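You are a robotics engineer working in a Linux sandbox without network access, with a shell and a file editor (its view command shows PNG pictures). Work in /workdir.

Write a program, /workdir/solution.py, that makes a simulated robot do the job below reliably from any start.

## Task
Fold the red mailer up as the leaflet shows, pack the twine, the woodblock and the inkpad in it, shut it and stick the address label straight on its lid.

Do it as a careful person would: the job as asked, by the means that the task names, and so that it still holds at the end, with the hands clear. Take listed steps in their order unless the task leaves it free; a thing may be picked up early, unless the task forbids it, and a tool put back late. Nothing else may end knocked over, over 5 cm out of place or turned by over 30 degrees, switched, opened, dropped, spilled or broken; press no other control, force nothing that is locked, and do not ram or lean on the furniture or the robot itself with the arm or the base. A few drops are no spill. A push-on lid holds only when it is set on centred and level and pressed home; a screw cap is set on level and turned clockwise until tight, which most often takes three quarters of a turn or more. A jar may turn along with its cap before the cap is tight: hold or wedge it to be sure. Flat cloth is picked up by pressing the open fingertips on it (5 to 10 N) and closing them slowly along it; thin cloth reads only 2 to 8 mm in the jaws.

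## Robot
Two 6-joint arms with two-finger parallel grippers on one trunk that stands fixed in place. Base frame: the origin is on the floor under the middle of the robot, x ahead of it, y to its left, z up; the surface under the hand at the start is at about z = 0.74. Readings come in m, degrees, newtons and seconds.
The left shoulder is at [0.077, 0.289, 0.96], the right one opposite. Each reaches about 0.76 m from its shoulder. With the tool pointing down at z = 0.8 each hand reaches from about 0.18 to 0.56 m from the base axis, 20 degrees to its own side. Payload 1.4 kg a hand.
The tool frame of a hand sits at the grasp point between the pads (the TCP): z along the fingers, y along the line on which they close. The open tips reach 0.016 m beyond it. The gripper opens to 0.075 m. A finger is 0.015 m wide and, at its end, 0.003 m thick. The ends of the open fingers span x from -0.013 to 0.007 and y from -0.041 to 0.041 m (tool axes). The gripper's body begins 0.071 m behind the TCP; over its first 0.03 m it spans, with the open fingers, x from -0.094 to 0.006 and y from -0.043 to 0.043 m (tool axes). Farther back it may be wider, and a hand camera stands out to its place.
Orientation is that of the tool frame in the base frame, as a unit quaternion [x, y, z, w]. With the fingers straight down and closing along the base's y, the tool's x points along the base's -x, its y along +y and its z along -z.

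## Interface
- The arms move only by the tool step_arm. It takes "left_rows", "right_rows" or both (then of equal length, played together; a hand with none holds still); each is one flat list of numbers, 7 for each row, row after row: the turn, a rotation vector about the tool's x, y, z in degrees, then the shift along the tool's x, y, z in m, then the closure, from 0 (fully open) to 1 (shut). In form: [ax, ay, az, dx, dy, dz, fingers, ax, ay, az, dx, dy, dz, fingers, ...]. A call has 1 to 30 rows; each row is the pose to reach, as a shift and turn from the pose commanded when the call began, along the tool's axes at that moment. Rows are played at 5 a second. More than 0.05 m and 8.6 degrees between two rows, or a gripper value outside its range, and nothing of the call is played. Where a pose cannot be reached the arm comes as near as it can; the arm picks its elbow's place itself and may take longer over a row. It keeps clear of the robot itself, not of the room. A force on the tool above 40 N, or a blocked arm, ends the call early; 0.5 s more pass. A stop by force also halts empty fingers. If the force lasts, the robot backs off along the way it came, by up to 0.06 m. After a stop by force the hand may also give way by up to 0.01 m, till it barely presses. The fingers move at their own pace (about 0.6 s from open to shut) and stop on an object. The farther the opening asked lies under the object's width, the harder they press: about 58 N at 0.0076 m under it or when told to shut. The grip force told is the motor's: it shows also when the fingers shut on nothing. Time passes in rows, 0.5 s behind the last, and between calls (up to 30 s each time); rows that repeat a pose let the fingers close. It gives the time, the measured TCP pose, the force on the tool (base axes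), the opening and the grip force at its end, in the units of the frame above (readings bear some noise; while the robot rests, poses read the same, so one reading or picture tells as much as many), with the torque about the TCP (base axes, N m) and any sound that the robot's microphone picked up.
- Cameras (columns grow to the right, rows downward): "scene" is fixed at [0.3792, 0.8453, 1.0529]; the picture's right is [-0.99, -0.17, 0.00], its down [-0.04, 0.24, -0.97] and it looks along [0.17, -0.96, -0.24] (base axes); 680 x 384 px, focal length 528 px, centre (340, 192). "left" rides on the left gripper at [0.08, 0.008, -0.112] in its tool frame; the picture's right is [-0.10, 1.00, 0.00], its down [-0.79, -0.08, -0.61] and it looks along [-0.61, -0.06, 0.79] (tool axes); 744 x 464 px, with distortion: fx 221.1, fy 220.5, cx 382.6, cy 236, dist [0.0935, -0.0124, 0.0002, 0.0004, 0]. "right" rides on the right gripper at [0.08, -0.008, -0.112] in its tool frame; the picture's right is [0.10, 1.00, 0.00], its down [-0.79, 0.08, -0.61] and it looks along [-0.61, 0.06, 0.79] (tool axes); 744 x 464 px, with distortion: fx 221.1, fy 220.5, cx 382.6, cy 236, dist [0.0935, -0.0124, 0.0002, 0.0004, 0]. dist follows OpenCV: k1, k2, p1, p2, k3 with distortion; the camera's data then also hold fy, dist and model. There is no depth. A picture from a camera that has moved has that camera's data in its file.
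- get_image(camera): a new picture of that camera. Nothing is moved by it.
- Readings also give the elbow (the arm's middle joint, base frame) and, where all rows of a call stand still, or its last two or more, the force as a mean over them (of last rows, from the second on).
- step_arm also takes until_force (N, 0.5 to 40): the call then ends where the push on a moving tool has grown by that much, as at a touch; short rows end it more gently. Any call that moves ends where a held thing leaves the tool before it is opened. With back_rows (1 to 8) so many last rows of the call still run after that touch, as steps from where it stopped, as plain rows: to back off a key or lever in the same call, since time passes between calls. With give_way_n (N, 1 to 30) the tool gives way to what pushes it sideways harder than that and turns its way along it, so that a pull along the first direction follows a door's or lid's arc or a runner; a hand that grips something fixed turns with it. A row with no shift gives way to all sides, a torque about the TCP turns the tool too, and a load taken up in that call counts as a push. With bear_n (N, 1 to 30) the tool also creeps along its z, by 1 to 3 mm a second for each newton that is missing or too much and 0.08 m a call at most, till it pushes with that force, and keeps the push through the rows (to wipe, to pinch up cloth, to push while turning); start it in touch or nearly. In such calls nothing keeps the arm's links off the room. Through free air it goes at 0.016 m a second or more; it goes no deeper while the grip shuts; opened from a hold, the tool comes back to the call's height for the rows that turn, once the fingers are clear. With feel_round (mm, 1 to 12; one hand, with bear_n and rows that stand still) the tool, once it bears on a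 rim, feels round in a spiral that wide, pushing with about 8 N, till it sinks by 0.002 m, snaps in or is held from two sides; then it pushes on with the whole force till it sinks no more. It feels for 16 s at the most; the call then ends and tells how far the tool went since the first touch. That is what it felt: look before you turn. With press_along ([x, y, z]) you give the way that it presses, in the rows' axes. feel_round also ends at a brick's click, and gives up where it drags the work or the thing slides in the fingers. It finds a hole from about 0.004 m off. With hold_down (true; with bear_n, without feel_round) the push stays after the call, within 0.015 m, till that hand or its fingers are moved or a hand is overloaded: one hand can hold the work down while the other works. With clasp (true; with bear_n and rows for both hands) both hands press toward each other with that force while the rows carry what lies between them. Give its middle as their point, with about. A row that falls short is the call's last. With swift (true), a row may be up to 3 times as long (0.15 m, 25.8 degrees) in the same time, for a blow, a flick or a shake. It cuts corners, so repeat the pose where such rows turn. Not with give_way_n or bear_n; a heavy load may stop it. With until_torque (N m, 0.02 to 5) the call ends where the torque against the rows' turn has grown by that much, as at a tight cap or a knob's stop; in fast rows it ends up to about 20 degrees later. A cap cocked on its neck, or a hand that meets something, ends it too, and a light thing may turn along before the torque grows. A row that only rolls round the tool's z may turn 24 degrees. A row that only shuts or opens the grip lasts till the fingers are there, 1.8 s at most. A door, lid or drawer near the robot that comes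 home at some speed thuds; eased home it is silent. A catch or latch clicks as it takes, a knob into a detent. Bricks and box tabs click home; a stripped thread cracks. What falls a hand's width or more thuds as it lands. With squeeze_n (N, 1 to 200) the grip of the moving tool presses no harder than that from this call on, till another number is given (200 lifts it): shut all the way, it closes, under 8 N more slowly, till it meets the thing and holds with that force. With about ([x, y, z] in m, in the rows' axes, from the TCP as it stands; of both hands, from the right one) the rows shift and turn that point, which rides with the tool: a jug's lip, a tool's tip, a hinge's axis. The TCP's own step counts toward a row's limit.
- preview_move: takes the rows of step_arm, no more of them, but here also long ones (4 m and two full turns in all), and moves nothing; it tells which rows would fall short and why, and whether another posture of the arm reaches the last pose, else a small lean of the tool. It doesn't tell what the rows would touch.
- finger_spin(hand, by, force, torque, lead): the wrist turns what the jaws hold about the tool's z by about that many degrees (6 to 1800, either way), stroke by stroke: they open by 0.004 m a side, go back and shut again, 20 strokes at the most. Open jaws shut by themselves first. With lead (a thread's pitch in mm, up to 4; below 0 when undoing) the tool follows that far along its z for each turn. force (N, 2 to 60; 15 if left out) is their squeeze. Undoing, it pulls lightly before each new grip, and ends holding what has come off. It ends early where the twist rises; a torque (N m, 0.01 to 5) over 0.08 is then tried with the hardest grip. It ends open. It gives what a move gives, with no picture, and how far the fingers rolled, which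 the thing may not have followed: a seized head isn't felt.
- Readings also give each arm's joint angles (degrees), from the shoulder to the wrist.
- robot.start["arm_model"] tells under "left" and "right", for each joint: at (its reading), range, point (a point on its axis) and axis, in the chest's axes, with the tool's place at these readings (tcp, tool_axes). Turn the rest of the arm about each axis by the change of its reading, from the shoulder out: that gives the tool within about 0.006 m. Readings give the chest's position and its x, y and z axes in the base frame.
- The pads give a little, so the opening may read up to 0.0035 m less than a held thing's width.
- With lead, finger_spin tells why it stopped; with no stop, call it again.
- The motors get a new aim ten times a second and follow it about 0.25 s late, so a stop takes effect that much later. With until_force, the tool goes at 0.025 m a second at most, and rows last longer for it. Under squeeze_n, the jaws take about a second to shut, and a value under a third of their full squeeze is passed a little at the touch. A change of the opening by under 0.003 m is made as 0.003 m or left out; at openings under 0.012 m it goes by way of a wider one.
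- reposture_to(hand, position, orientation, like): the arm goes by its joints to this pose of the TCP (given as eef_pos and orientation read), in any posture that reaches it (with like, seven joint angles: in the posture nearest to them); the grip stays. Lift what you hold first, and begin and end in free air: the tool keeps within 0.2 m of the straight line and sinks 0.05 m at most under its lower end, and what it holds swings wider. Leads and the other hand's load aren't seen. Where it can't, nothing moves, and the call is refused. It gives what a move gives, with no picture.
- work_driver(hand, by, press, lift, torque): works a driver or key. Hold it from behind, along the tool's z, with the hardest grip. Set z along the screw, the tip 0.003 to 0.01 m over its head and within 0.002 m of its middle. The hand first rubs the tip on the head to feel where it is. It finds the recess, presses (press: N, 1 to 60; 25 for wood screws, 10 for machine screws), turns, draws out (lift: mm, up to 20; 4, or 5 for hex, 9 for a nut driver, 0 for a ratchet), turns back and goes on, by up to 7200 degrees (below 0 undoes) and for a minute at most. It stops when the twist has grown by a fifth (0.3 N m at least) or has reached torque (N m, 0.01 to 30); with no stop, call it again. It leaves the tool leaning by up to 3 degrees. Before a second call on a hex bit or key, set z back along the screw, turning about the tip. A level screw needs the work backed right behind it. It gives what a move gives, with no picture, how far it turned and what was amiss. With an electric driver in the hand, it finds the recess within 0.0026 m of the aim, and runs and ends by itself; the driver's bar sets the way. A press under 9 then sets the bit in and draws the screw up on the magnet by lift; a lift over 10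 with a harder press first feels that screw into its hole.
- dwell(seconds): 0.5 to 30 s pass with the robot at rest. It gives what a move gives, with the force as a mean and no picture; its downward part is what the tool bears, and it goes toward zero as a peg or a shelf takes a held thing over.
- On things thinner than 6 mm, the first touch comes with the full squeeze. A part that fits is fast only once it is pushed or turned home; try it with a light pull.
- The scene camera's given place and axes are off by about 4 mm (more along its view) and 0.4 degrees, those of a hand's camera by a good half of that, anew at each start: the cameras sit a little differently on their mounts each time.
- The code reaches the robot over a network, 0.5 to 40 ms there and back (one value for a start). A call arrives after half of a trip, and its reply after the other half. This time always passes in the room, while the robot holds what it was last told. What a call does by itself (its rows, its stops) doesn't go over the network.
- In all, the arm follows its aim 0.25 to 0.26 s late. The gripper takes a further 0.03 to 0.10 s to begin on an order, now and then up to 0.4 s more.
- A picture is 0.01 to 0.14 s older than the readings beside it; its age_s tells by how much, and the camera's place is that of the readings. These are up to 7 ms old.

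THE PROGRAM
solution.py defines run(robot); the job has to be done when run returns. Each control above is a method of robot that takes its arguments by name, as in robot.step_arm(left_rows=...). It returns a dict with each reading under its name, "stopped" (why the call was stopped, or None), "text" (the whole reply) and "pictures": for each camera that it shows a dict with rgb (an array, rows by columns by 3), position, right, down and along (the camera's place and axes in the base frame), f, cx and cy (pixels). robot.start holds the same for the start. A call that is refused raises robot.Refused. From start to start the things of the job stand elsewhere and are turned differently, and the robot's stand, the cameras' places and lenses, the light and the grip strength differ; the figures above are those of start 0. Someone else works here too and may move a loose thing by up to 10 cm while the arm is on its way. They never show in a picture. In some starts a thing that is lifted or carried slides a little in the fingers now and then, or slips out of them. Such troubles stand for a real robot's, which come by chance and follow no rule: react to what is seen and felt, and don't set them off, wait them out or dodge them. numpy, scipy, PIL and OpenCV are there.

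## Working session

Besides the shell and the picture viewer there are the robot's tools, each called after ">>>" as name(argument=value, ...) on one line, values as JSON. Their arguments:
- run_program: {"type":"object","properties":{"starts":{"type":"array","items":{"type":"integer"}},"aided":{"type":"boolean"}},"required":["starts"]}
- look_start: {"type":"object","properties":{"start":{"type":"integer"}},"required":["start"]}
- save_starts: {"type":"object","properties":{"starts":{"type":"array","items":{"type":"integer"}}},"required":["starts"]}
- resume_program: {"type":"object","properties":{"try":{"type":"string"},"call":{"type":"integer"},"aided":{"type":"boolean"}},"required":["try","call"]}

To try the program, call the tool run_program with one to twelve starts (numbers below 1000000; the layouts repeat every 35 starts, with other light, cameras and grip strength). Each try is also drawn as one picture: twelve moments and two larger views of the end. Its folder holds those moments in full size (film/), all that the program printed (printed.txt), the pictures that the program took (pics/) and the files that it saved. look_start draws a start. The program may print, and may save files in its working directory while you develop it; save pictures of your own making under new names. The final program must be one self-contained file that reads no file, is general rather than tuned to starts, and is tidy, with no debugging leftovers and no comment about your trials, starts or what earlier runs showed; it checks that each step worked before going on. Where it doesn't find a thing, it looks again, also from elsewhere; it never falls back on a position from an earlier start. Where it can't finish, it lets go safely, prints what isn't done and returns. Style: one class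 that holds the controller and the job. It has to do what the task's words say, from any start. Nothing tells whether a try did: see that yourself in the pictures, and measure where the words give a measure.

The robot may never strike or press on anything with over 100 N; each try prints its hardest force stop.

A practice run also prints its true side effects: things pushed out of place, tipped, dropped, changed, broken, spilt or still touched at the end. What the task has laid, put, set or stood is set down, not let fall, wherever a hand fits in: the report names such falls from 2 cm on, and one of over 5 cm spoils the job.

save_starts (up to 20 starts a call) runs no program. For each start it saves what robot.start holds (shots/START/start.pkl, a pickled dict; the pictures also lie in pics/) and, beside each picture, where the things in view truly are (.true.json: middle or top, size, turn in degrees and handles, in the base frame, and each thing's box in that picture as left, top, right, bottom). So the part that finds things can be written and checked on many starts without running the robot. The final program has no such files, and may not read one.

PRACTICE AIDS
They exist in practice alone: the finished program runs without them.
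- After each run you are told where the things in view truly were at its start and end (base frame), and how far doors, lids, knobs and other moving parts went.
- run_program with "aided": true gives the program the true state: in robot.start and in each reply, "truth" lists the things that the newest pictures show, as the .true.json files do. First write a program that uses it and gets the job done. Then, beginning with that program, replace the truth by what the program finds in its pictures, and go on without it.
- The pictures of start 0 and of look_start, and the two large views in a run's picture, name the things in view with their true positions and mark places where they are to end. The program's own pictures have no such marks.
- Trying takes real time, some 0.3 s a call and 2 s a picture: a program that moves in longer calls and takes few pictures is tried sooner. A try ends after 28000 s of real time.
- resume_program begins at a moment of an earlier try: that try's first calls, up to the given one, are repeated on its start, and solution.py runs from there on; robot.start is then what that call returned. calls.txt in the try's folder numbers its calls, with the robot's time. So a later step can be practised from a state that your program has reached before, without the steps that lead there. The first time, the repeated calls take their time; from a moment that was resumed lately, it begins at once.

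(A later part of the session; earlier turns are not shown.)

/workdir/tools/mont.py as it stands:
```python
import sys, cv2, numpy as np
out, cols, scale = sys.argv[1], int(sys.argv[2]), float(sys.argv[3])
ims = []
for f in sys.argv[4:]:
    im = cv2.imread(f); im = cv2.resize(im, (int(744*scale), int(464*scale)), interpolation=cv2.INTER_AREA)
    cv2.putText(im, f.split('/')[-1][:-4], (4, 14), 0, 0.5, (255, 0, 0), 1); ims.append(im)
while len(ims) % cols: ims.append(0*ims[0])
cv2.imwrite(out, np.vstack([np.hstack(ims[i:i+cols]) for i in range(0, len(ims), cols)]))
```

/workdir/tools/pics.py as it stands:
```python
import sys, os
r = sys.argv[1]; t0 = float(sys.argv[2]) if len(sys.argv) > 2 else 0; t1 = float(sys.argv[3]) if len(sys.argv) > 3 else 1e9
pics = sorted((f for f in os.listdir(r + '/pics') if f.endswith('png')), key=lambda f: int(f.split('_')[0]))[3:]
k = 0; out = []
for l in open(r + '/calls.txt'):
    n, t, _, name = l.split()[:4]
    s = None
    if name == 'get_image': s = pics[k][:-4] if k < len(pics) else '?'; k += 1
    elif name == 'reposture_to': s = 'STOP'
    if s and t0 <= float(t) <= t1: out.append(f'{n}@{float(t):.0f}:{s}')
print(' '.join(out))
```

```bash
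cd /workdir && python3 tools/pics.py runs/118_start701 300 540; cat src/80_dev.py; ls exp; cat exp/all.py; cat runs/118_start701/printed.txt; sed -n 215,348p runs/118_start701/calls.txt | awk '{printf "%s@%s:%s ", $1,$2,substr($4,1,4)}'
```

```text
214@300:STOP 215@301:STOP 218@303:248_left 219@303:249_right 221@308:251_left 222@308:252_right 231@324:262_left 232@324:263_right 235@339:267_left 236@340:268_right 243@353:275_left 244@353:276_right 250@369:283_left 251@369:284_right 257@386:291_left 258@386:292_right 264@402:299_left 265@402:300_right 268@412:303_left 269@412:304_right 275@422:310_left 276@422:311_right 282@432:318_left 283@432:319_right 306@468:343_left 307@468:344_right
import pickle, base64, time, traceback, sys, io, zlib
np.set_printoptions(precision=0, suppress=True, linewidth=220, formatter={'float':lambda v:'%.0f'%v})
TRUE_NAME={'front':'front wall','back':'back wall','lid':'lid','tuck':'tuck flap'}
for _s in ('left','right'):
    TRUE_NAME.update({f'{_s} {a}':f'{_s} {b}' for a,b in {'front ear':'front ear','back ear':'back ear','outer':'outer wall','top':'wall top','inner':'inner wall','wing':'lid wing'}.items()})
SHORT={n:(n if ' ' not in n else n[0].upper()+n.split(' ',1)[1].replace('front ear','fe').replace('back ear','be')) for n in TRUE_NAME}
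def draw_model(view, frames, sc=1):
    im=np.ascontiguousarray(view['rgb'].clip(0,255).astype(np.uint8)[:,:,::-1])
    if sc!=1: im=cv2.resize(im,None,fx=sc,fy=sc,interpolation=cv2.INTER_CUBIC)
    P=np.array([apply(frames[n],p) for n,p in zip(EDGE_PANEL,EDGE_POINT)])
    vis=first_hit(frames,view['pose'][:3,3],P)[1]>0.97
    for u in project(view,P[vis]):
        if np.isfinite(u).all() and abs(u).max()<3000: cv2.circle(im,tuple((((u+.5)*sc-.5)*16).astype(int)),12,(255,255,0),-1,cv2.LINE_AA,4)
    return im
def where(n=2): return '<'.join(f.name for f in traceback.extract_stack()[::-1] if f.name not in ('where','move','play','step_arm','call','look','recheck','<lambda>','fingers','go','legs','<dictcomp>'))[:22]
class Tap:
    def __init__(s,robot,j): s.r=robot; s.j=j; s.start=robot.start; s.Refused=robot.Refused
    def __getattr__(s,name):
        def call(**k):
            o=getattr(s.r,name)(**k); j=s.j
            if name!='get_image': j.T={}
            for t in o.get('truth',[]):
                old=j.TT.get(t['name']); w=[f.name for f in traceback.extract_stack()]
                if old and 'centre' in t and t['name'] in('red mailer',) and norm(np.subtract(t['centre'],old['centre']))>.006 and {'go','pack'}&set(w): print('   BUMP[%.0f]'%j.now['time_s'],1000*np.subtract(t['centre'],old['centre']),'go' in w,where())
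            j.T.update({t['name']:t for t in o.get('truth',[])}); j.TT.update(j.T)
            if name!='get_image':
                extra=[l for l in o['text'].split('\n') if not l.startswith(('left_','right_','chest','time_s')) and 'joints allow' not in l and 'so far' not in l and 'mean' not in l]
                if extra: print('   !![%.0f]'%o['time_s'],' / '.join(extra).replace('the commanded pose is now the measured one','').replace('approached as far as the arm can','').replace('(the readings are from after the stop)','')[:200],where())
            return o
        return call
class Dev(Job):
    warn=False; n=0; stage=0; lastb=None
    def true_angles(self): return {n:self.T['red mailer '+t]['now'] for n,t in TRUE_NAME.items() if 'red mailer '+t in self.T}
    def note(self,*a): print('[%.0f]'%self.now['time_s'],*a)
    def seen(self,name,like,place):
        t=self.TT.get('address label' if name=='label' else name)
        e='' if not t else 'err %s %.0f z%.0f tilt%s'%(1000*(place[:2]-t['centre'][:2]),wrap(place[2]-t['yaw'],{'twine':1,'inkpad':90,'woodblock':180}.get(name,360)),1000*t['centre'][2],t['tilt'])
        self.note(' seen',name,'%.2f'%like,1000*place[:2],e)
    def view(self,camera,picture=None):
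        v=super().view(camera,picture); self.n+=1; v['n']=self.n
        VIEWS.append({k:a for k,a in v.items() if k not in('rgb','straight','robot')}|{'jpg':cv2.imencode('.jpg',v['rgb'][:,:,::-1].clip(0,255).astype(np.uint8),[1,95])[1],'t':self.now['time_s'],'T':dict(self.T)})
        return v
    def look(self,*c,scan=()):
        x0,c0=self.x.copy(),self.cov.copy()
        V=super().look(*c,scan=scan); m=self.T.get('red mailer'); A=self.true_angles(); e=self.angles()
        LOOKS.append(dict(n=[v['n'] for v in V],x0=x0,cov0=c0,x=self.x.copy(),scan=scan,T=dict(self.T),t=self.now['time_s'],where=where()))
        d=m and (place_of(self.box())-[*m['centre'][:2],m['yaw']])*[1000,1000,1]
        bad=' '.join('%s %.0f/%.0f'%(SHORT[n],e[n],a) for n,a in A.items() if abs(e[n]-a)>8 and 'top' not in n and 'inner' not in n or n in [s[0] for s in scan])
        if bad or m and (max(abs(d[:2]))>7 or abs(wrap(d[2]))>2): self.note(' look#%d'%V[0]['n'],where(),'err',d,bad)
        return V
    def show_map(self,V):
        O=np.array([sample(v['rgb'],project(v,MAP)) for v in V]); M=self.map
        im=np.take_along_axis(O,((O[...,0]-O[...,2])/(O.sum(-1)+30)*O[...,0]+.05*O[...,0]).argmax(0)[None,...,None],0)[0].clip(0,255).astype(np.uint8)[:,:,::-1].copy()
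        im[abs(M['edge'])<.003]=255,0,0; im[abs(M['low']-.005)<.003]=0,160,0; im[abs(M['tall']+.005)<.003]=255,0,255
        cv2.imwrite('map.jpg',im.transpose(1,0,2)[::-1,::-1])
    def say(self,tag,hands=()):
        ang=self.true_angles(); m=self.T.get('red mailer')
        new={n:a for n,a in ang.items() if abs(a-SHOWN.get(n,0))>1.4}; SHOWN.update(new)
        hs=''.join(' |%s %s F%s g%.1f/%.0f'%(h[0],1000*(inv(self.box())@self.tip(h))[:3,3],np.array(self.now[h+'_contact_force'])@self.box()[:3,:3],1000*self.now[h+'_finger_gap'],self.now[h+'_grip_force']) for h in hands)
        b=m and np.array([1000*m['centre'][0],1000*m['centre'][1],m['yaw'],m['tilt']]); nb=m and (self.lastb is None or abs(b-self.lastb).max()>2.5)
        if nb: self.lastb=b
        self.note(tag+':',' '.join('%s %.0f'%(SHORT[n],a) for n,a in new.items()),'|box %s'%b if nb else '',hs)
    def legs(self,h,st,sp):
        T=[x[0] if isinstance(x,tuple) else x for x in st]; T=[arm_angles(h,self.as_read(h,t)) for t in T if t is not None]
        if T and min(e[1] for e in T)<1: self.note('REACH',h,*min(T,key=lambda e:e[1]),where())
        return super().legs(h,st,sp)
    def save(self,tag):
        d={k:v for k,v in self.__dict__.items() if k not in('robot','now')}
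        self.now=self.robot.dwell(seconds=0.5)
        pickle.dump((self.now['time_s'],d),open(f'ck_{tag}.pkl','wb'))
    def load(self):
        t=self.now['time_s']; tt,d=min(pickle.loads(zlib.decompress(base64.b64decode(SAVED))),key=lambda e:abs(e[0]-t))
        self.__dict__.update(d)
    def chain(self,stop=99):
        for i,(name,step) in enumerate(self.steps()):
            if self.stage<=i<stop:
                self.note('=====',i,name,'real %.0f'%(time.time()-T0)); step(); self.stage=i+1; self.save('%02d'%(i+1))
        if stop==99: self.clear_hands(); self.note('DONE')
def run(robot):
    global T0
    j=Dev(robot); T0=time.time(); j.robot=Tap(robot,j); j.T={t['name']:t for t in robot.start.get('truth',[])}; j.TT=dict(j.T)
    if robot.start['time_s']>0.5: j.load()
    try: experiment(j)
    except Exception as e: j.note('EXC',repr(e),[f'{f.name}: {f.line[:60]}' for f in traceback.extract_tb(e.__traceback__)[1:] if f.name not in ('move','play','rows_to','chain','<dictcomp>')][-3:])
    for c in (*HANDS,'scene'): cv2.imwrite(f'end_{c}.jpg',draw_model(j.view(c),panel_frames(j.box(),j.angles())))
    SHOWN.clear(); j.say('END real %.0f'%(time.time()-T0))
    m=j.TT.get('red mailer')
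    if m: print('  rel',*['%s %s %.0f t%d'%(n[:3],1000*apply(inv(placed([*m['centre'][:2],m['yaw']])),j.TT[n]['centre']),wrap(j.TT[n]['yaw']-m['yaw']),j.TT[n]['tilt']) for n in (*GOODS,'address label') if n in j.TT])
    pickle.dump((VIEWS,LOOKS),open('looks.pkl','wb'))
    sys.stdout=_out; open('log.txt','w').write(_log.getvalue())
SHOWN={};VIEWS=[];LOOKS=[]
_out=sys.stdout;_log=sys.stdout=io.StringIO()
all.py
cal_part.py
calib.py
drop.py
e1.py
e10.py
e11.py
e12.py
e13.py
e14.py
e15.py
e16.py
e17.py
e18.py
e19.py
e2.py
e20.py
e21.py
e22.py
e23.py
e24.py
e3.py
e4.py
e5.py
e6.py
e7.py
e8.py
e9.py
fail.py
fit2.pkl
fit25.pkl
fit29.pkl
fit3.pkl
grip.py
nostrip.py
one.py
pack.py
seat.py
seat2.py
sides.py
sq.py
t1.py
t2.py
to1.py
to9.py
top.py
tuck.py
w.py
def experiment(j):
    j.seated=bool(j.seated); j.chain()
Stopped, as the tabs of the right wall would not click home. Not done: fold the right side, fold the left side, pack the twine, pack the woodblock, pack the inkpad, fold the wings, shut the lid, stick the label on.
215@301.0:repo 216@302.7:step 217@303.4:step 218@303.4:get_ 219@303.4:get_ 220@308.1:step 221@308.1:get_ 222@308.1:get_ 223@309.7:step 224@312.5:step 225@313.8:step 226@315.1:step 227@316.4:step 228@317.8:step 229@322.2:dwel 230@324.4:step 231@324.4:get_ 232@324.4:get_ 233@331.0:step 234@339.4:step 235@339.4:get_ 236@339.5:get_ 237@341.6:step 238@342.9:step 239@343.6:step 240@347.8:step 241@348.7:step 242@352.6:step 243@352.6:get_ 244@352.7:get_ 245@357.1:step 246@360.8:step 247@363.3:dwel 248@365.2:step 249@368.8:step 250@368.8:get_ 251@368.8:get_ 252@374.1:step 253@377.9:step 254@380.4:dwel 255@382.3:step 256@385.9:step 257@385.9:get_ 258@385.9:get_ 259@392.1:step 260@395.6:step 261@398.1:dwel 262@400.0:step 263@402.4:step 264@402.4:get_ 265@402.5:get_ 266@408.0:step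 267@411.5:dwel 268@411.5:get_ 269@411.6:get_ 270@413.9:step 271@415.2:step 272@416.9:step 273@419.1:step 274@422.1:step 275@422.1:get_ 276@422.2:get_ 277@426.2:step 278@427.1:step 279@428.6:step 280@429.5:step 281@431.6:step 282@431.6:get_ 283@431.7:get_ 284@434.2:step 285@435.4:step 286@436.1:step 287@437.0:step 288@438.2:step 289@439.6:step 290@440.9:step 291@442.0:step 292@443.7:step 293@444.8:step 294@446.6:step 295@447.7:step 296@448.8:step 297@451.2:step 298@452.3:step 299@453.4:step 300@454.5:step 301@455.6:step 302@458.0:step 303@459.1:step 304@460.6:step 305@468.3:step 306@468.3:get_ 307@468.4:get_ 308@471.1:step 309@472.7:step 310@474.0:step 311@475.1:step 312@477.2:step 313@478.4:step 314@479.5:step 315@481.8:step 316@483.0:step 317@485.5:step 318@486.6:step 319@487.7:step 320@489.9:step 321@491.0:step 322@492.3:step 323@493.4:step 324@494.6:step 325@496.7:step 326@497.8:step 327@500.5:step 328@501.7:step 329@503.0:step 330@504.5:step 331@507.7:step 332@509.5:step 333@510.5:dwel 334@511.4:step 335@512.2:step 336@515.7:dwel 337@516.5:step 338@518.4:step 339@519.4:dwel 340@520.3:step 341@521.7:step 342@523.6:step 343@524.6:dwel 344@525.5:step 345@526.8:step 346@532.0:step 347@533.4:step 348@538.4:step 
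```

```bash
cd /workdir && cat src/00_head.py src/10_core.py
```

```text
"""Folds the red mailer, packs twine, woodblock and inkpad in it, shuts it and sticks the address label on its lid.

A model of the mailer's panels is fitted to the cameras' pictures throughout. The same fit gauges the soft arms, so that
poses are given as real fingertip poses, mostly in the mailer's own coordinates. Card springs back, so every crease is
folded far past the angle at which it is to rest.
"""
import re
from contextlib import suppress
from itertools import product

import cv2
import numpy as np
from numpy.linalg import norm
from scipy.linalg import block_diag
from scipy.spatial.transform import Rotation

HANDS = LEFT, RIGHT = "left", "right"
SIDE = {"left": 1.0, "right": -1.0}
OTHER = {"left": "right", "right": "left"}
DOWN = np.diag([-1.0, 1.0, -1.0])
UP = np.array([0.0, 0.0, 1.0])
TABLE = 0.74
FEEDER = 0.075
LABEL_SPOT = np.array([0.018, 0.0, 0.0585])
OPEN = 0.075
TIP = np.array([0.0, 0.0, 0.0155])

# Arm: joint ranges (degrees), joint stiffness (N m a degree) and link lengths (m).
Q_LOW = np.array([-148.0, -88.0, 2.0, -88.0, 2.0, -118.0])
Q_HIGH = np.array([173.0, 118.0, 175.0, 88.0, 178.0, 118.0])
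STIFFNESS = np.radians([250.0, 330.0, 270.0, 20.0, 18.0, 12.0])
SLACK = np.array([0.03, 0.03, 0.03, 0.1, 0.1, 0.1])
FLEX = 0.12
JOINT_LEVER = np.array([0.45, 0.4, 0.4, 0.25, 0.2, 0.2])
SHOULDER, UPPER, FORE, FORE_OFF, WRIST, HAND, HAND_OFF = 0.0202, 0.264, 0.2448, 0.06, 0.0735, 0.1668, 0.044


def rot(axis, degrees):
    """Rotation matrix about "x", "y", "z" or a given unit vector."""
    if isinstance(axis, str):
        axis = np.eye(3)["xyz".index(axis)]
    return cv2.Rodrigues(np.radians(degrees) * np.asarray(axis, float))[0]


def pose(p=(0.0, 0.0, 0.0), R=None):
    T = np.eye(4)
    T[:3, 3] = p
    if R is not None:
        T[:3, :3] = R
    return T


def inv(T):
    return pose(-T[:3, :3].T @ T[:3, 3], T[:3, :3].T)


def apply(T, points):
    return np.asarray(points, float) @ T[:3, :3].T + T[:3, 3]


def raised(T, height):
    return pose(height * UP) @ T


def cos_sin(degrees):
    return np.array([np.cos(np.radians(degrees)), np.sin(np.radians(degrees))])


def turn_of(R):
    """Rotation vector in degrees."""
    return Rotation.from_matrix(R[:3, :3]).as_rotvec(degrees=True)


def turned(vector):
    """Rotation matrix of a rotation vector in degrees."""
    return cv2.Rodrigues(np.radians(np.asarray(vector, float)))[0]


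def unit(v):
    v = np.asarray(v, float)
    return v / norm(v, axis=-1, keepdims=True)


def wrap(degrees, period=360.0):
    return (degrees + period / 2) % period - period / 2


def blend(A, B, t):
    return pose(A[:3, 3] + t * (B[:3, 3] - A[:3, 3]), A[:3, :3] @ turned(t * turn_of(inv(A) @ B)))


def arm_base(hand):
    return np.array([0.06, 0.3 * SIDE[hand], 0.96])


def arm_chain(hand, q):
    """Points on the six joint axes, the axes, and the tool's pose."""
    s = SIDE[hand]
    R = rot("z", -s * q[0])
    points, axes = [arm_base(hand)], [-s * UP]
    for link, angle in (([SHOULDER, 0, 0], q[1]), ([0, 0, UPPER], q[2]), ([-FORE_OFF, 0, FORE], q[3])):
        points.append(points[-1] + R @ link)
        axes.append(R[:, 1])
        R = R @ rot("y", angle)
    points += [points[-1] + WRIST * R[:, 2]] * 2
    axes.append(-s * R[:, 0])
    R = R @ rot("x", -s * (q[4] - 90))
    axes.append(-s * R[:, 2])
    R = R @ rot("z", -s * q[5])
    return np.array(points), np.array(axes), pose(points[-1] + R @ [HAND_OFF, 0, HAND], R)


def arm_angles(hand, T):
    """Joint angles for a tool pose, and how many degrees they stay inside their ranges."""
    s = SIDE[hand]
    wrist = apply(T, [-HAND_OFF, 0, -HAND]) - arm_base(hand)
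    heading = np.degrees(np.arctan2(wrist[1], wrist[0]))
    R = rot("z", -heading) @ T[:3, :3]
    pitch = np.degrees(np.arctan2(R[0, 2], R[2, 2])) % 360
    swing = np.degrees(np.arcsin(np.clip(-R[1, 2], -1, 1)))
    roll = np.degrees(np.arctan2(R[1, 0], R[1, 1]))
    out = np.hypot(*wrist[:2]) - SHOULDER - WRIST * np.sin(np.radians(pitch))
    up = wrist[2] - WRIST * np.cos(np.radians(pitch))
    fore = np.hypot(FORE, FORE_OFF)
    cosine = (out ** 2 + up ** 2 - UPPER ** 2 - fore ** 2) / (2 * UPPER * fore)
    bend = np.arccos(np.clip(cosine, -1, 1))
    lift = np.degrees(np.arctan2(out, up) - np.arctan2(fore * np.sin(bend), UPPER + fore * np.cos(bend)))
    elbow = np.degrees(bend + np.arctan2(FORE_OFF, FORE))
    q = np.array([-s * heading, lift, elbow, pitch - lift - elbow, 90 - s * swing, -s * roll])
    margin = min((q - Q_LOW).min(), (Q_HIGH - q).min(), np.degrees(bend) - 12 - 100 * max(cosine - 1, 0))
    return q, margin


def within_reach(hand, T):
    """A tool pose, turned a little about the fingertips if a joint would be at its limit."""
    for _ in range(16):
        if arm_angles(hand, T)[1] > 1:
            return T
        T = max((T @ pose(TIP, rot(axis, step)) @ pose(-TIP) for axis in "xyz" for step in (-1.5, 1.5)),
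                key=lambda near: arm_angles(hand, near)[1])
    raise Trouble(f"the {hand} arm cannot reach that far")


def hand_axes(heading, lean=0.0, tilt=0.0):
    """Tool orientation. The gripper's bulge faces the heading; lean swings the fingertips toward the heading,
    tilt swings them to its left."""
    return rot("z", heading) @ rot("x", tilt) @ rot("y", -lean) @ DOWN


def hand_balls(gap):
    """Balls (x, y, z, radius in tool axes) that cover fingers, gripper body and camera."""
    balls = [(x, side * (gap * 500 + r / 2), z, r) for side in (-1, 1) for x, z, r in
             ((0, 8, 7), (-5, -8, 11), (-5, -28, 13), (-24, -28, 13), (-6, -54, 17), (-30, -54, 17), (-55, -56, 16),
              (-80, -64, 16))]
    balls += [(x, y, -80, 17) for x in (-8, -32, -56, -80) for y in (-29, 0, 29)]
    balls += [(-44, 0, z, 32) for z in (-105, -135, -165, -195)] + [(-85, 0, -100, 20)]
    balls += [(x, 0, -122, 10) for x in (0, 20, 40, 60)] + [(85, 0, -120, 17)]
    return np.array(balls) / 1000


def arm_balls(hand, tip, gap):
    """Balls that cover a hand with its fingertips at a pose, and its arm."""
    tool = tip @ pose(-TIP)
    points, axes, _ = arm_chain(hand, arm_angles(hand, tool)[0])
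    balls = hand_balls(gap)
    out = SIDE[hand] * axes[4]
    wrist = [(*(points[4] + 0.06 * out), 0.038), (*((points[3] + points[4]) / 2 + 0.04 * out), 0.035)]
    arm = [(*(points[3] + t * (points[2] - points[3])), 0.042 + 0.018 * t ** 2) for t in np.linspace(0, 1, 6)]
    arm += [(*(points[2] + t * (points[1] - points[2])), 0.045) for t in (0.2, 0.4)]
    return np.r_[np.c_[apply(tool, balls[:, :3]), balls[:, 3]], wrist, arm]


def block_gap(balls, frame, half):
    """Distance from each ball to a block with the given half sizes."""
    beyond = np.abs(apply(inv(frame), balls[..., :3])) - half
    return norm(beyond.clip(0), axis=-1) + beyond.max(-1).clip(None, 0) - balls[..., 3]


def ball_gap(a, b):
    return (norm(a[..., None, :3] - b[:, :3], axis=-1) - b[:, 3]).min(-1) - a[..., 3]


TRUNK = (pose([0.055, 0, 0.848]), np.array([0.115, 0.5, 0.033]))


class Job:
    """The controller of both arms, its estimate of them and of the mailer, and the steps of the job."""

    def __init__(self, robot):
        self.robot = robot
        self.now = robot.start
        self.cmd = {hand: self.read(hand) for hand in HANDS}
        self.gap = dict.fromkeys(HANDS, OPEN)
        self.mirror = 1
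        self.things, self.missed, self.sites = {}, {}, {}
        self.porter = {**dict.fromkeys(GOODS, LEFT), "label": RIGHT}
        self.seated, self.clicks = False, 0
        self.map = dict.fromkeys(("edge", "low", "tall"), np.ones(MAP.shape[:2]))
        self.balance = {}
        self.x = np.r_[ARM_USUAL, ARM_USUAL, np.zeros(12 + len(CREASES))]
        self.cov = np.diag(np.r_[ARM_SPREAD, ARM_SPREAD, [0.4] * 3, [4, 4, 8], [0.1] * (6 + len(CREASES))] ** 2)

    # ------------------------------------------------------------------ moving

    def take(self, reply):
        """Keep a reply's readings, and count the clicks of tabs that go home."""
        self.now = reply
        self.clicks += reply["text"].count("click")

    def read(self, hand):
        return pose(self.now[f"{hand}_eef_pos"], Rotation.from_quat(self.now[f"{hand}_orientation"]).as_matrix())

    def real(self, hand, reading):
        """The fingertips' real pose for a tool pose as the motors have it."""
        return true_tool(hand, self.x[PART[hand]], arm_angles(hand, reading)[0]) @ pose(TIP)

    def as_read(self, hand, tip):
        """The tool pose that the motors must have for the fingertips to be at a real pose."""
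        reading = tip @ pose(-TIP)
        for _ in range(3):
            q = arm_angles(hand, reading)[0]
            reading = tip @ pose(-TIP) @ inv(true_tool(hand, self.x[PART[hand]], q)) @ arm_chain(hand, q)[2]
        return reading

    def tip(self, hand):
        return self.real(hand, self.read(hand))

    def aim(self, hand):
        return self.real(hand, self.cmd[hand])

    def pushing(self, hand, tip, force, point=None):
        """Where to aim the fingertips so that the soft joints leave them at a pose, pushing with a force."""
        q = arm_angles(hand, self.as_read(hand, tip))[0]
        points, axes, _ = arm_chain(hand, q)
        torques = (axes * np.cross((tip[:3, 3] if point is None else point) - points, force)).sum(1)
        return self.real(hand, arm_chain(hand, q + torques / STIFFNESS)[2])

    def ahead(self, hand, tip):
        """Where to aim the fingertips so that they get to a pose if they trail their aim as they do now."""
        lag = self.aim(hand)[:3, 3] - self.tip(hand)[:3, 3]
        return pose(lag * min(1.0, 0.022 / (norm(lag) + 1e-9))) @ tip

    def margin(self, hand, tip):
        return arm_angles(hand, self.as_read(hand, tip))[1]

    def legs(self, hand, stations, speed):
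        """For stations (fingertip poses, or pairs of pose and gap), the motor pose, the gap and the rows needed."""
        legs, last, gap = [], self.cmd[hand], self.gap[hand]
        for station in stations:
            tip, gap = station if isinstance(station, tuple) else (station, gap)
            goal = last if tip is None else within_reach(hand, self.as_read(hand, tip))
            step, last = inv(last) @ goal, goal
            legs.append((goal, gap, int(max(norm(step[:3, 3]) * 5 / speed, norm(turn_of(step)) / 8.3)) + 1))
        return legs

    def rows_to(self, hand, legs):
        rows = [(self.cmd[hand], self.gap[hand])]
        for goal, new_gap, count in legs:
            last, gap = rows[-1]
            rows += [(blend(last, goal, t), gap + t * (new_gap - gap)) for t in np.arange(1, count + 1) / count]
        return rows[1:]

    def play(self, paths, speed=0.24, carrying=False, in_step=False):
        """Move hands through their stations together. Returns whether all of it was played."""
        legs = {hand: self.legs(hand, stations, speed) for hand, stations in paths.items()}
        if in_step:
            legs = {hand: [(*own[:2], max(own[2], other[2])) for own, other in zip(legs[hand], legs[OTHER[hand]])]
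                    for hand in HANDS}
        rows = {hand: self.rows_to(hand, own) for hand, own in legs.items()}
        length = max(map(len, rows.values()))
        rows = {hand: own + own[-1:] * (length - len(own)) for hand, own in rows.items()}
        for first in range(0, length, 30):
            flat, begin = {}, dict(self.cmd)
            for hand, own in rows.items():
                steps = [(inv(begin[hand]) @ T, gap) for T, gap in own[first:first + 30]]
                flat[f"{hand}_rows"] = [float(v) for D, gap in steps
                                        for v in (*turn_of(D), *D[:3, 3], np.clip(1 - gap / OPEN, 0, 1))]
                self.cmd[hand], self.gap[hand] = own[first:first + 30][-1]
            self.take(self.robot.step_arm(**flat))
            if self.now["stopped"] or "out of reach" in self.now["text"]:
                row = re.search(r"row (\d+)(.*left the tool|: the arm can't|: joint)", self.now["text"])
                self.reset_aims()
                played = first + int(row[1]) - ("tool" in row[2]) if row else length
                if carrying or played >= length:
                    return False
                # Card that gives way between the fingers, or a row that falls short, is no reason to stop.
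                rest = {hand: rows[hand][played:] if hand in rows else [(begin[hand], self.gap[hand])]
                        for hand in HANDS}
                return self.play({hand: [(self.real(hand, T), gap) for T, gap in rest[hand]] for hand in HANDS})
        return True

    def reset_aims(self):
        """After a stop, aim each arm at where it has come to rest, so that its aim is known again."""
        for hand in HANDS:
            self.cmd[hand] = self.read(hand)
            point, turn, like = (list(self.now[f"{hand}_{key}"]) for key in ("eef_pos", "orientation", "joint angles"))
            with suppress(self.robot.Refused):
                self.take(self.robot.reposture_to(hand=hand, position=point, orientation=turn, like=like))

    def move(self, hand, *stations, **options):
        return self.play({hand: stations}, **options)

    def fingers(self, hand, gap):
        self.move(hand, (None, gap), None, None)

    def wait(self, seconds):
        self.take(self.robot.dwell(seconds=seconds))

    def settle(self, hand, tip):
        """Make up for what the joints fall short of a pose in free air."""
        for _ in range(3):
            miss = inv(self.tip(hand)) @ tip
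            near = norm(miss[:3, 3]) < 0.0025 and norm(turn_of(miss)) < 1.5
            if near or not self.move(hand, self.aim(hand) @ blend(np.eye(4), miss, 0.8)):
                break

    def room_gaps(self, balls):
        """For each fixed obstacle, its distance from each ball."""
        gaps = {"trunk": block_gap(balls, *TRUNK),
                "tall": map_value(self.map["tall"], balls) - balls[..., 3] + 0.3 * (balls[..., 2] - TABLE)}
        if "label" in self.things:
            gaps["feeder"] = block_gap(balls, *feeder_block(self.things["label"]))
        return gaps

    def gaps(self, hand, balls):
        """For each obstacle, its distance from each of an arm's balls."""
        other = OTHER[hand]
        gaps = self.room_gaps(balls)
        gaps.update({name: block_gap(balls, placed(self.things[name]), [*THINGS[name][3][0][0].max(0), 0.018])
                     for name in GOODS if name in self.things})
        gaps.update({name: panel_gap(balls, name, T) for name, T in panel_frames(self.box(), self.angles()).items()})
        gaps["arm"] = ball_gap(balls, arm_balls(other, self.tip(other), self.gap[other]))
        gaps["table"] = balls[..., 2] - balls[..., 3] - TABLE
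        return gaps

    def clearance(self, hand, tips, gap, but=(), load=(-0.03, 0.0)):
        """For each pose, the arm's least distance from an obstacle. load: how far ahead a held ball is, its radius."""
        balls = np.array([[*arm_balls(hand, tip, gap), [*apply(tip, [0, 0, load[0]]), load[1]]] for tip in tips])
< truncated lines 339-350 >
...eturn np.array([true_tool(hand, self.x[PART[hand]], q) @ pose(TIP) for q in postures])

        def trace(a, b):
            return tips_at(*np.linspace(a, b, int(np.abs((b - a) * JOINT_LEVER).sum() / 2) + 2)[1:])

        def length(*knots):
            return norm(np.diff(knots, axis=0) * JOINT_LEVER, axis=1).sum()

        def free(tips):
            needed = np.min([np.minimum(c + 6 * berth * norm(tips[:, :3, 3] - T[:3, 3], axis=1), berth)
                             for c, T in zip(at_ends, ends)], axis=0)
            return (self.clearance(hand, tips, gap, **options) > needed - 0.003).all()

        def cut_short(knots):
            far = next(i for i in reversed(range(len(knots))) if i < 2 or free(trace(knots[0], knots[i])))
            return [*trace(knots[0], knots[far]), *cut_short(knots[far:])] if far else []

        first, last = (arm_angles(hand, within_reach(hand, self.as_read(hand, T)))[0] for T in (self.aim(hand), goal))
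        ends = tips_at(first, last)
        at_ends = self.clearance(hand, ends, gap, **options)
        rng, trees = np.random.default_rng(0), ([[first]], [[last]])
        vias = [first + share * (last - first) + spread * rng.normal([0, -20, 0, 0, 0, 0], 25)
                for share, spread in zip(rng.uniform(-0.2, 1.2, 700).clip(0, 1), np.linspace(0.03, 1, 700))]
        vias = np.clip(vias, Q_LOW + [9, 9, 30, 9, 9, 9], Q_HIGH - 9)
        for via in [last, *sorted(vias, key=lambda via: length(first, via, last))]:
            if free(tips_at(via)):
                for tree in trees:
                    way = min(tree, key=lambda way: length(way[-1], via) + 0.3 * length(*way))
                    if free(trace(way[-1], via)):
                        tree.append([*way, via])
                there, back = (tree[-1] for tree in trees)
                if there[-1] is back[-1]:
                    return [*cut_short(there + back[-2::-1])[1:-1:2], goal]
        if berth < 0.02:
            raise Trouble(f"there is no free way for the {hand} hand")
        return self.route(hand, goal, gap, berth - 0.015, **options)

    def go(self, hand, goal, gap=0.0):
        """Travel through free air, with a wider berth if held up. A nearly straight arm is given time to settle."""
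        for berth in (0.025, 0.055, 0.04, 0.025):
            if self.move(hand, *[(tip, gap) for tip in self.route(hand, goal, max(gap, self.gap[hand]), berth)]):
                if self.now[f"{hand}_joint angles"][3] < 45:
                    self.wait(3)
                return
            self.note('go failed', berth)  # dev
        raise Trouble(f"the {hand} hand is held up on its way")

    def park(self, *hands, gap=0.0):
        """Take hands out of the way, to where their cameras overlook the table, or later the box."""
        for hand in hands:
            side = SIDE[hand]
            out = np.clip(side * self.box()[1, 3] - 0.05, 0, 0.09)
            x, y, lean = (0.33, 0.3, 45) if self.seated else (0.29, 0.34, 15)
            self.go(hand, pose([x - out / 2, side * (y + out), 0.94], hand_axes(-55 * side, lean)), gap)

    def retreat(self, hand, *stations):
        """Take a hand off the work, anew if a jolt stops it before it has got away."""
        first = self.tip(hand)
        for _ in range(3):
            if self.move(hand, *stations, speed=0.12) or norm((self.tip(hand) - first)[:3, 3]) > 0.025:
                return

    def let_go(self, hand, gap, back=0.05):
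        """Stop pushing, open the fingers and draw them straight back."""
        self.retreat(hand, (self.tip(hand), gap), None, self.tip(hand) @ pose([0, 0, -back]))

    def lift(self, *hands, height=0.025):
        self.play({hand: [raised(self.tip(hand), height)] for hand in hands})

    def press(self, hand, tip, force=18.0):
        """Set the shut fingertips on the card and bear down on it."""
        self.go(hand, raised(tip, 0.012))
        self.settle(hand, raised(tip, 0.012))
        self.move(hand, raised(tip, -0.002), None, self.pushing(hand, tip, -force * UP), speed=0.05)

    # ------------------------------------------------------------------ seeing

    def view(self, camera, picture=None):
        """A picture with its colours balanced on the table's wood, and the camera's estimated pose."""
        picture = picture or self.robot.get_image(camera=camera)["pictures"][camera]
        if camera not in self.balance:
            view = make_view(picture, 1)
            rgb = sample(view["rgb"], project(view, ground_grid((0.48, -0.05), 0.25, 0.01, TABLE)))
            self.balance[camera] = wood_gains(rgb)
        view = make_view(picture, self.balance[camera])
        view.update(camera=camera, given=view["pose"], slack=np.full(6, 0.01), robot=robot_mask(view["rgb"]))
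        if camera in HANDS:
            view["q"] = arm_angles(camera, self.read(camera))[0]
            view["lag"] = arm_angles(camera, self.cmd[camera])[0] - view["q"]
            view["slack"] = SLACK + 0.1 * np.abs(view["lag"])
        view["pose"] = self.camera_pose(view, self.x)
        view["straight"] = straighten(view)
        return view

    @staticmethod
    def camera_pose(view, x):
        e = x[PART[view["camera"]]]
        if view["camera"] == "scene":
            return view["given"] @ pose(e[3:] / 1000, turned(e[:3]))
        mount = camera_mount(view["camera"]) @ pose(e[9:12] / 1000, turned(e[6:9]))
        return true_tool(view["camera"], e, view["q"] - FLEX * view["lag"]) @ mount

    def box(self, x=None):
        """The mailer's frame: the middle of its base, halfway through the card."""
        e = (self.x if x is None else x)[PART["box"]]
        return pose(e[3:] / 1000, turned([e[0], e[1], 0]) @ rot("z", e[2]))

    def angles(self, x=None):
        return dict(zip(CREASES, (self.x if x is None else x)[56:]))

    def forget(self, index, spread, value=None):
        self.cov[index, :] = self.cov[:, index] = 0
        self.cov[index, index] = spread ** 2
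        if value is not None:
            self.x[index] = value

    def expect(self, crease, angle, spread):
        self.forget(CREASE_AT[crease], spread, angle)

    def box_moved(self, mm, degrees, place=None):
        """Widen the doubt about where the mailer lies, around a new place (x, y, yaw) if one is given."""
        if place is not None:
            self.x[PART["box"]] = 0, 0, place[2], 1000 * place[0], 1000 * place[1], 1000 * (TABLE + CARD / 2)
        for index, spread in zip(range(50, 56), (0.05, 0.05, degrees, mm, mm, 0.1)):
            self.forget(index, spread)

    def find_edges(self, view, frames, reach):
        """Match the model's outline with the picture. Gives samples, their room points, found pixels, normals."""
        eye = view["pose"][:3, 3]
        T = np.array([frames[name] for name in EDGE_PANEL])
        middle = np.einsum("nij,nj->ni", T[:, :3, :3], EDGE_POINT) + T[:, :3, 3]
        out, face = np.einsum("nij,nj->ni", T[:, :3, :3], EDGE_NORMAL), T[:, :3, 2]
        along = np.cross(face, out)
        aside = unit(np.cross(along, middle - eye))
        aside *= np.sign((aside * out).sum(1))[:, None]
        facing = np.sign(((eye - middle) * face).sum(1))
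        points = middle + face * CARD / 2 * np.where(EDGE_CUT, facing, np.sign((aside * face).sum(1)))[:, None]
        pixel = norm(points - eye, axis=1) / view["focal"][0]
        beside = points + aside * pixel[:, None] * np.array([-1.5, 1.5, 3.5])[:, None, None]
        hits, depths = first_hit(frames, eye, beside)
        cut_shows = EDGE_CUT & (-facing * (aside * face).sum(1) * CARD > pixel) & (depths[1] > 0.97)
        inner_faces = np.array([apply(inv(frame), eye)[2] > 0 for frame in frames.values()] + [False])
        deeper = (facing < 0) & inner_faces[hits[2]]
        clear = (hits[0] == EDGE_INDEX) & ((hits[1:] < 0).all(0) | cut_shows | deeper | EDGE_CUT & (hits == 0).all(0))
        at = project(view, points)
        tangent = unit(project(view, points + 0.001 * along) - at)
        normal = np.c_[tangent[:, 1], -tangent[:, 0]]
        normal *= np.sign(((project(view, points + 0.001 * aside) - at) * normal).sum(1))[:, None]
        steps = np.arange(-reach - 2, reach + 2.01, 0.5)
        across = at[:, None] + steps[:, None] * normal[:, None]
        strip = sample(view["rgb"], across)
        level = strip[..., 0] - np.where(deeper, 2.4, 1.25)[:, None] * strip[..., 1]
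        ends = is_card(strip)[:, :-8] & (level[:, 7:-1] < 0.62 * level[:, :-8]) & (strip[:, 8:, 0] > 0)
        before, fall, after = (level[:, k:k - 8] - level[:, k + 2:k - 6] for k in (2, 3, 4))
        peaks = ends & (fall > 5) & (fall >= before) & (fall > after) & (sample(view["robot"], across)[:, 8:] == 0)
        best = np.arange(len(at)), (peaks * fall / (1 + (steps[4:-4] / reach) ** 2)).argmax(1)
        good = clear & peaks[best]
        shift = steps[best[1] + 4] + 0.25 * (after - before)[best] / np.maximum((2 * fall - before - after)[best], 1e-6)
        return np.flatnonzero(good), points[good], (at + shift[:, None] * normal)[good], normal[good]

    def edge_equations(self, view, x, reach):
        """Misses of the model's outline in a picture (pixels), and how they change with the estimate."""
        view["pose"] = camera = self.camera_pose(view, x)
        frames = panel_frames(self.box(x), self.angles(x))
        found, points, pixels, normals = self.find_edges(view, frames, reach)
        at = project(view, points)
        slope = np.stack([((project(view, points + 1e-4 * d) - at) * normals).sum(1) / 1e-4 for d in np.eye(3)], 1)
        J = np.zeros((len(found), len(x)))
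        part = PART[view["camera"]]
        for k in range(part.start, part.stop):
            nudged = self.camera_pose(view, x + 0.01 * (np.arange(len(x)) == k))
            J[:, k] = ((apply(camera @ inv(nudged), points) - points) * slope).sum(1) / 0.01
        J[:, 50:53] = np.radians(np.cross(points - frames["base"][:3, 3], slope))
        J[:, 53:56] = slope / 1000
        for name in CREASES:
            _, hinge, axis, _ = PANELS[name]
            carried = np.isin(EDGE_PANEL[found], [n for n in CREASES if name in lineage(n)])
            swing = np.cross(frames[name][:3, :3] @ axis, points - apply(frames[name], hinge))
            J[:, CREASE_AT[name]] = carried * np.radians((swing * slope).sum(1))
        trust = np.where(EDGE_CUT[found], 1.0, 0.5)
        return np.nan_to_num(((pixels - at) * normals).sum(1) * trust), np.nan_to_num(J * trust[:, None])

    def fit(self, views, reach=12):
        """Update the estimate with pictures of the mailer. Returns how many edge points agree with it.

        Each picture has six more unknowns of its own, for how the arm's joints give at that moment."""
        size, parts = len(self.x), [PART[view["camera"]].start + np.arange(6) for view in views]
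        prior = np.linalg.inv(block_diag(self.cov, *(np.diag(view["slack"] ** 2) for view in views)))
        known = np.r_[self.x, np.zeros(6 * len(views))]
        mixes = np.array([np.eye(size, len(known))] * len(views))
        for i, part in enumerate(parts):
            mixes[i, part, size + 6 * i + np.arange(6)] = 1
        x = known.copy()
        for span in [r for r in (32, 32, 20, 12, 12, 7, 4, 3, 3) if r <= reach]:
            equations = [self.edge_equations(view, mix @ x, span) for view, mix in zip(views, mixes)]
            misses = np.concatenate([miss for miss, _ in equations])
            J = np.concatenate([slopes @ mix for (_, slopes), mix in zip(equations, mixes)])
            weights = 1 / (max(0.6, span / 5) ** 2 + misses ** 2) / 4
            information = prior + J.T @ (weights[:, None] * J)
            x += np.linalg.solve(information, J.T @ (weights * misses) + prior @ (known - x))
        self.x, self.cov = x[:size], np.linalg.inv(information)[:size, :size]
        self.fitted = x[size:], misses  # dev
        for view, mix in zip(views, mixes):
            view["pose"] = self.camera_pose(view, mix @ x)
        return int((np.abs(misses) < 1).sum())

    def likeness(self, views, x):
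        frames = panel_frames(self.box(x), self.angles(x))
        return sum(overlap(view, frames) for view in views)

    def climb(self, views, x, ranges, rounds):
        """Search some entries of an estimate (index: lowest and highest value) for the silhouette that fits best."""
        rng, index = np.random.default_rng(0), list(ranges)
        low, high = np.reshape(list(ranges.values()), (-1, 2)).T
        best = self.likeness(views, x)
        for size in np.geomspace(0.5, 0.015, rounds * len(index)):
            trial = x.copy()
            step = size * (high - low) * rng.normal(size=len(index)) * rng.random(len(index)) ** 2
            trial[index] = np.clip(x[index] + step, low, high)
            score = self.likeness(views, trial)
            if score > best + 3:
                x, best = trial, score
        return x, best

    def look(self, *cameras, scan=()):
        """Take pictures and update the estimate: first by the silhouette, which finds a mailer that was moved and
        the creases to scan (name, lowest and highest angle), then by the edges."""
        views = [self.view(camera) for camera in cameras or HANDS]
        steady = [view for view in views if view["slack"].max() < 0.45] or views
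        creases = {CREASE_AT[crease]: limits for crease, *limits in scan}
        x, best = self.climb(steady, self.x, creases, 60)
        shifts = {index: (x[index] - far, x[index] + far) for index, far in ((52, 35), (53, 110), (54, 110))}
        moved, score = self.climb(steady, x, {**creases, **shifts}, 150)
        self.gain = score - best  # dev
        if 10 < np.abs(moved - x)[52:55] @ [3, 1, 1] < (score - best - 100) / 12:
            x = moved
            self.box_moved(4, 2, place_of(self.box(x)))
        for crease in set(CREASES) - set(self.flat_panels()):
            self.cov[CREASE_AT[crease], CREASE_AT[crease]] += 1 if abs(self.angles()[crease]) < 5 else 9
        for crease, _, _ in scan:
            self.expect(crease, x[CREASE_AT[crease]], 4)
        self.fit(views)
        return views

    def at(self, point, heading=0.0, lean=0.0, tilt=0.0, frame=None):
        """A fingertip pose from mailer coordinates in mm, mirrored left to right if the work is."""
        if self.mirror < 0:
            heading, tilt = 180 - heading, -tilt
        frame = self.box() if frame is None else frame
        return frame @ pose(np.multiply(point, [self.mirror, 1, 1]) / 1000, hand_axes(heading, lean, tilt))

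    def lid(self, angle=None):
        """The lid's frame, now or at an angle: the middle of its crease, z along the lid, y out of its outer face."""
        angles = self.angles() if angle is None else {"back": 90, "lid": angle}
        return panel_frames(self.box(), angles)["lid"] @ pose([0, 0.114, 0], rot("x", -90))

    def way(self, vector):
        """A direction or force from mailer axes, mirrored likewise."""
        return self.box()[:3, :3] @ np.multiply(vector, [self.mirror, 1, 1])
```

```bash
cd /workdir && P=runs/118_start701/pics; python3 tools/mont.py /tmp/a.png 2 1 $P/299_left.png $P/300_right.png $P/303_left.png $P/304_right.png $P/310_left.png $P/311_right.png; python3 tools/mont.py /tmp/b.png 2 1 $P/318_left.png $P/319_right.png $P/343_left.png $P/344_right.png; ls runs/118_start701/film
```

```text
00_0s.png
01_34s.png
02_68s.png
03_108s.png
04_140s.png
05_173s.png
06_193s.png
07_227s.png
08_283s.png
09_402s.png
10_473s.png
11_538s.png
```

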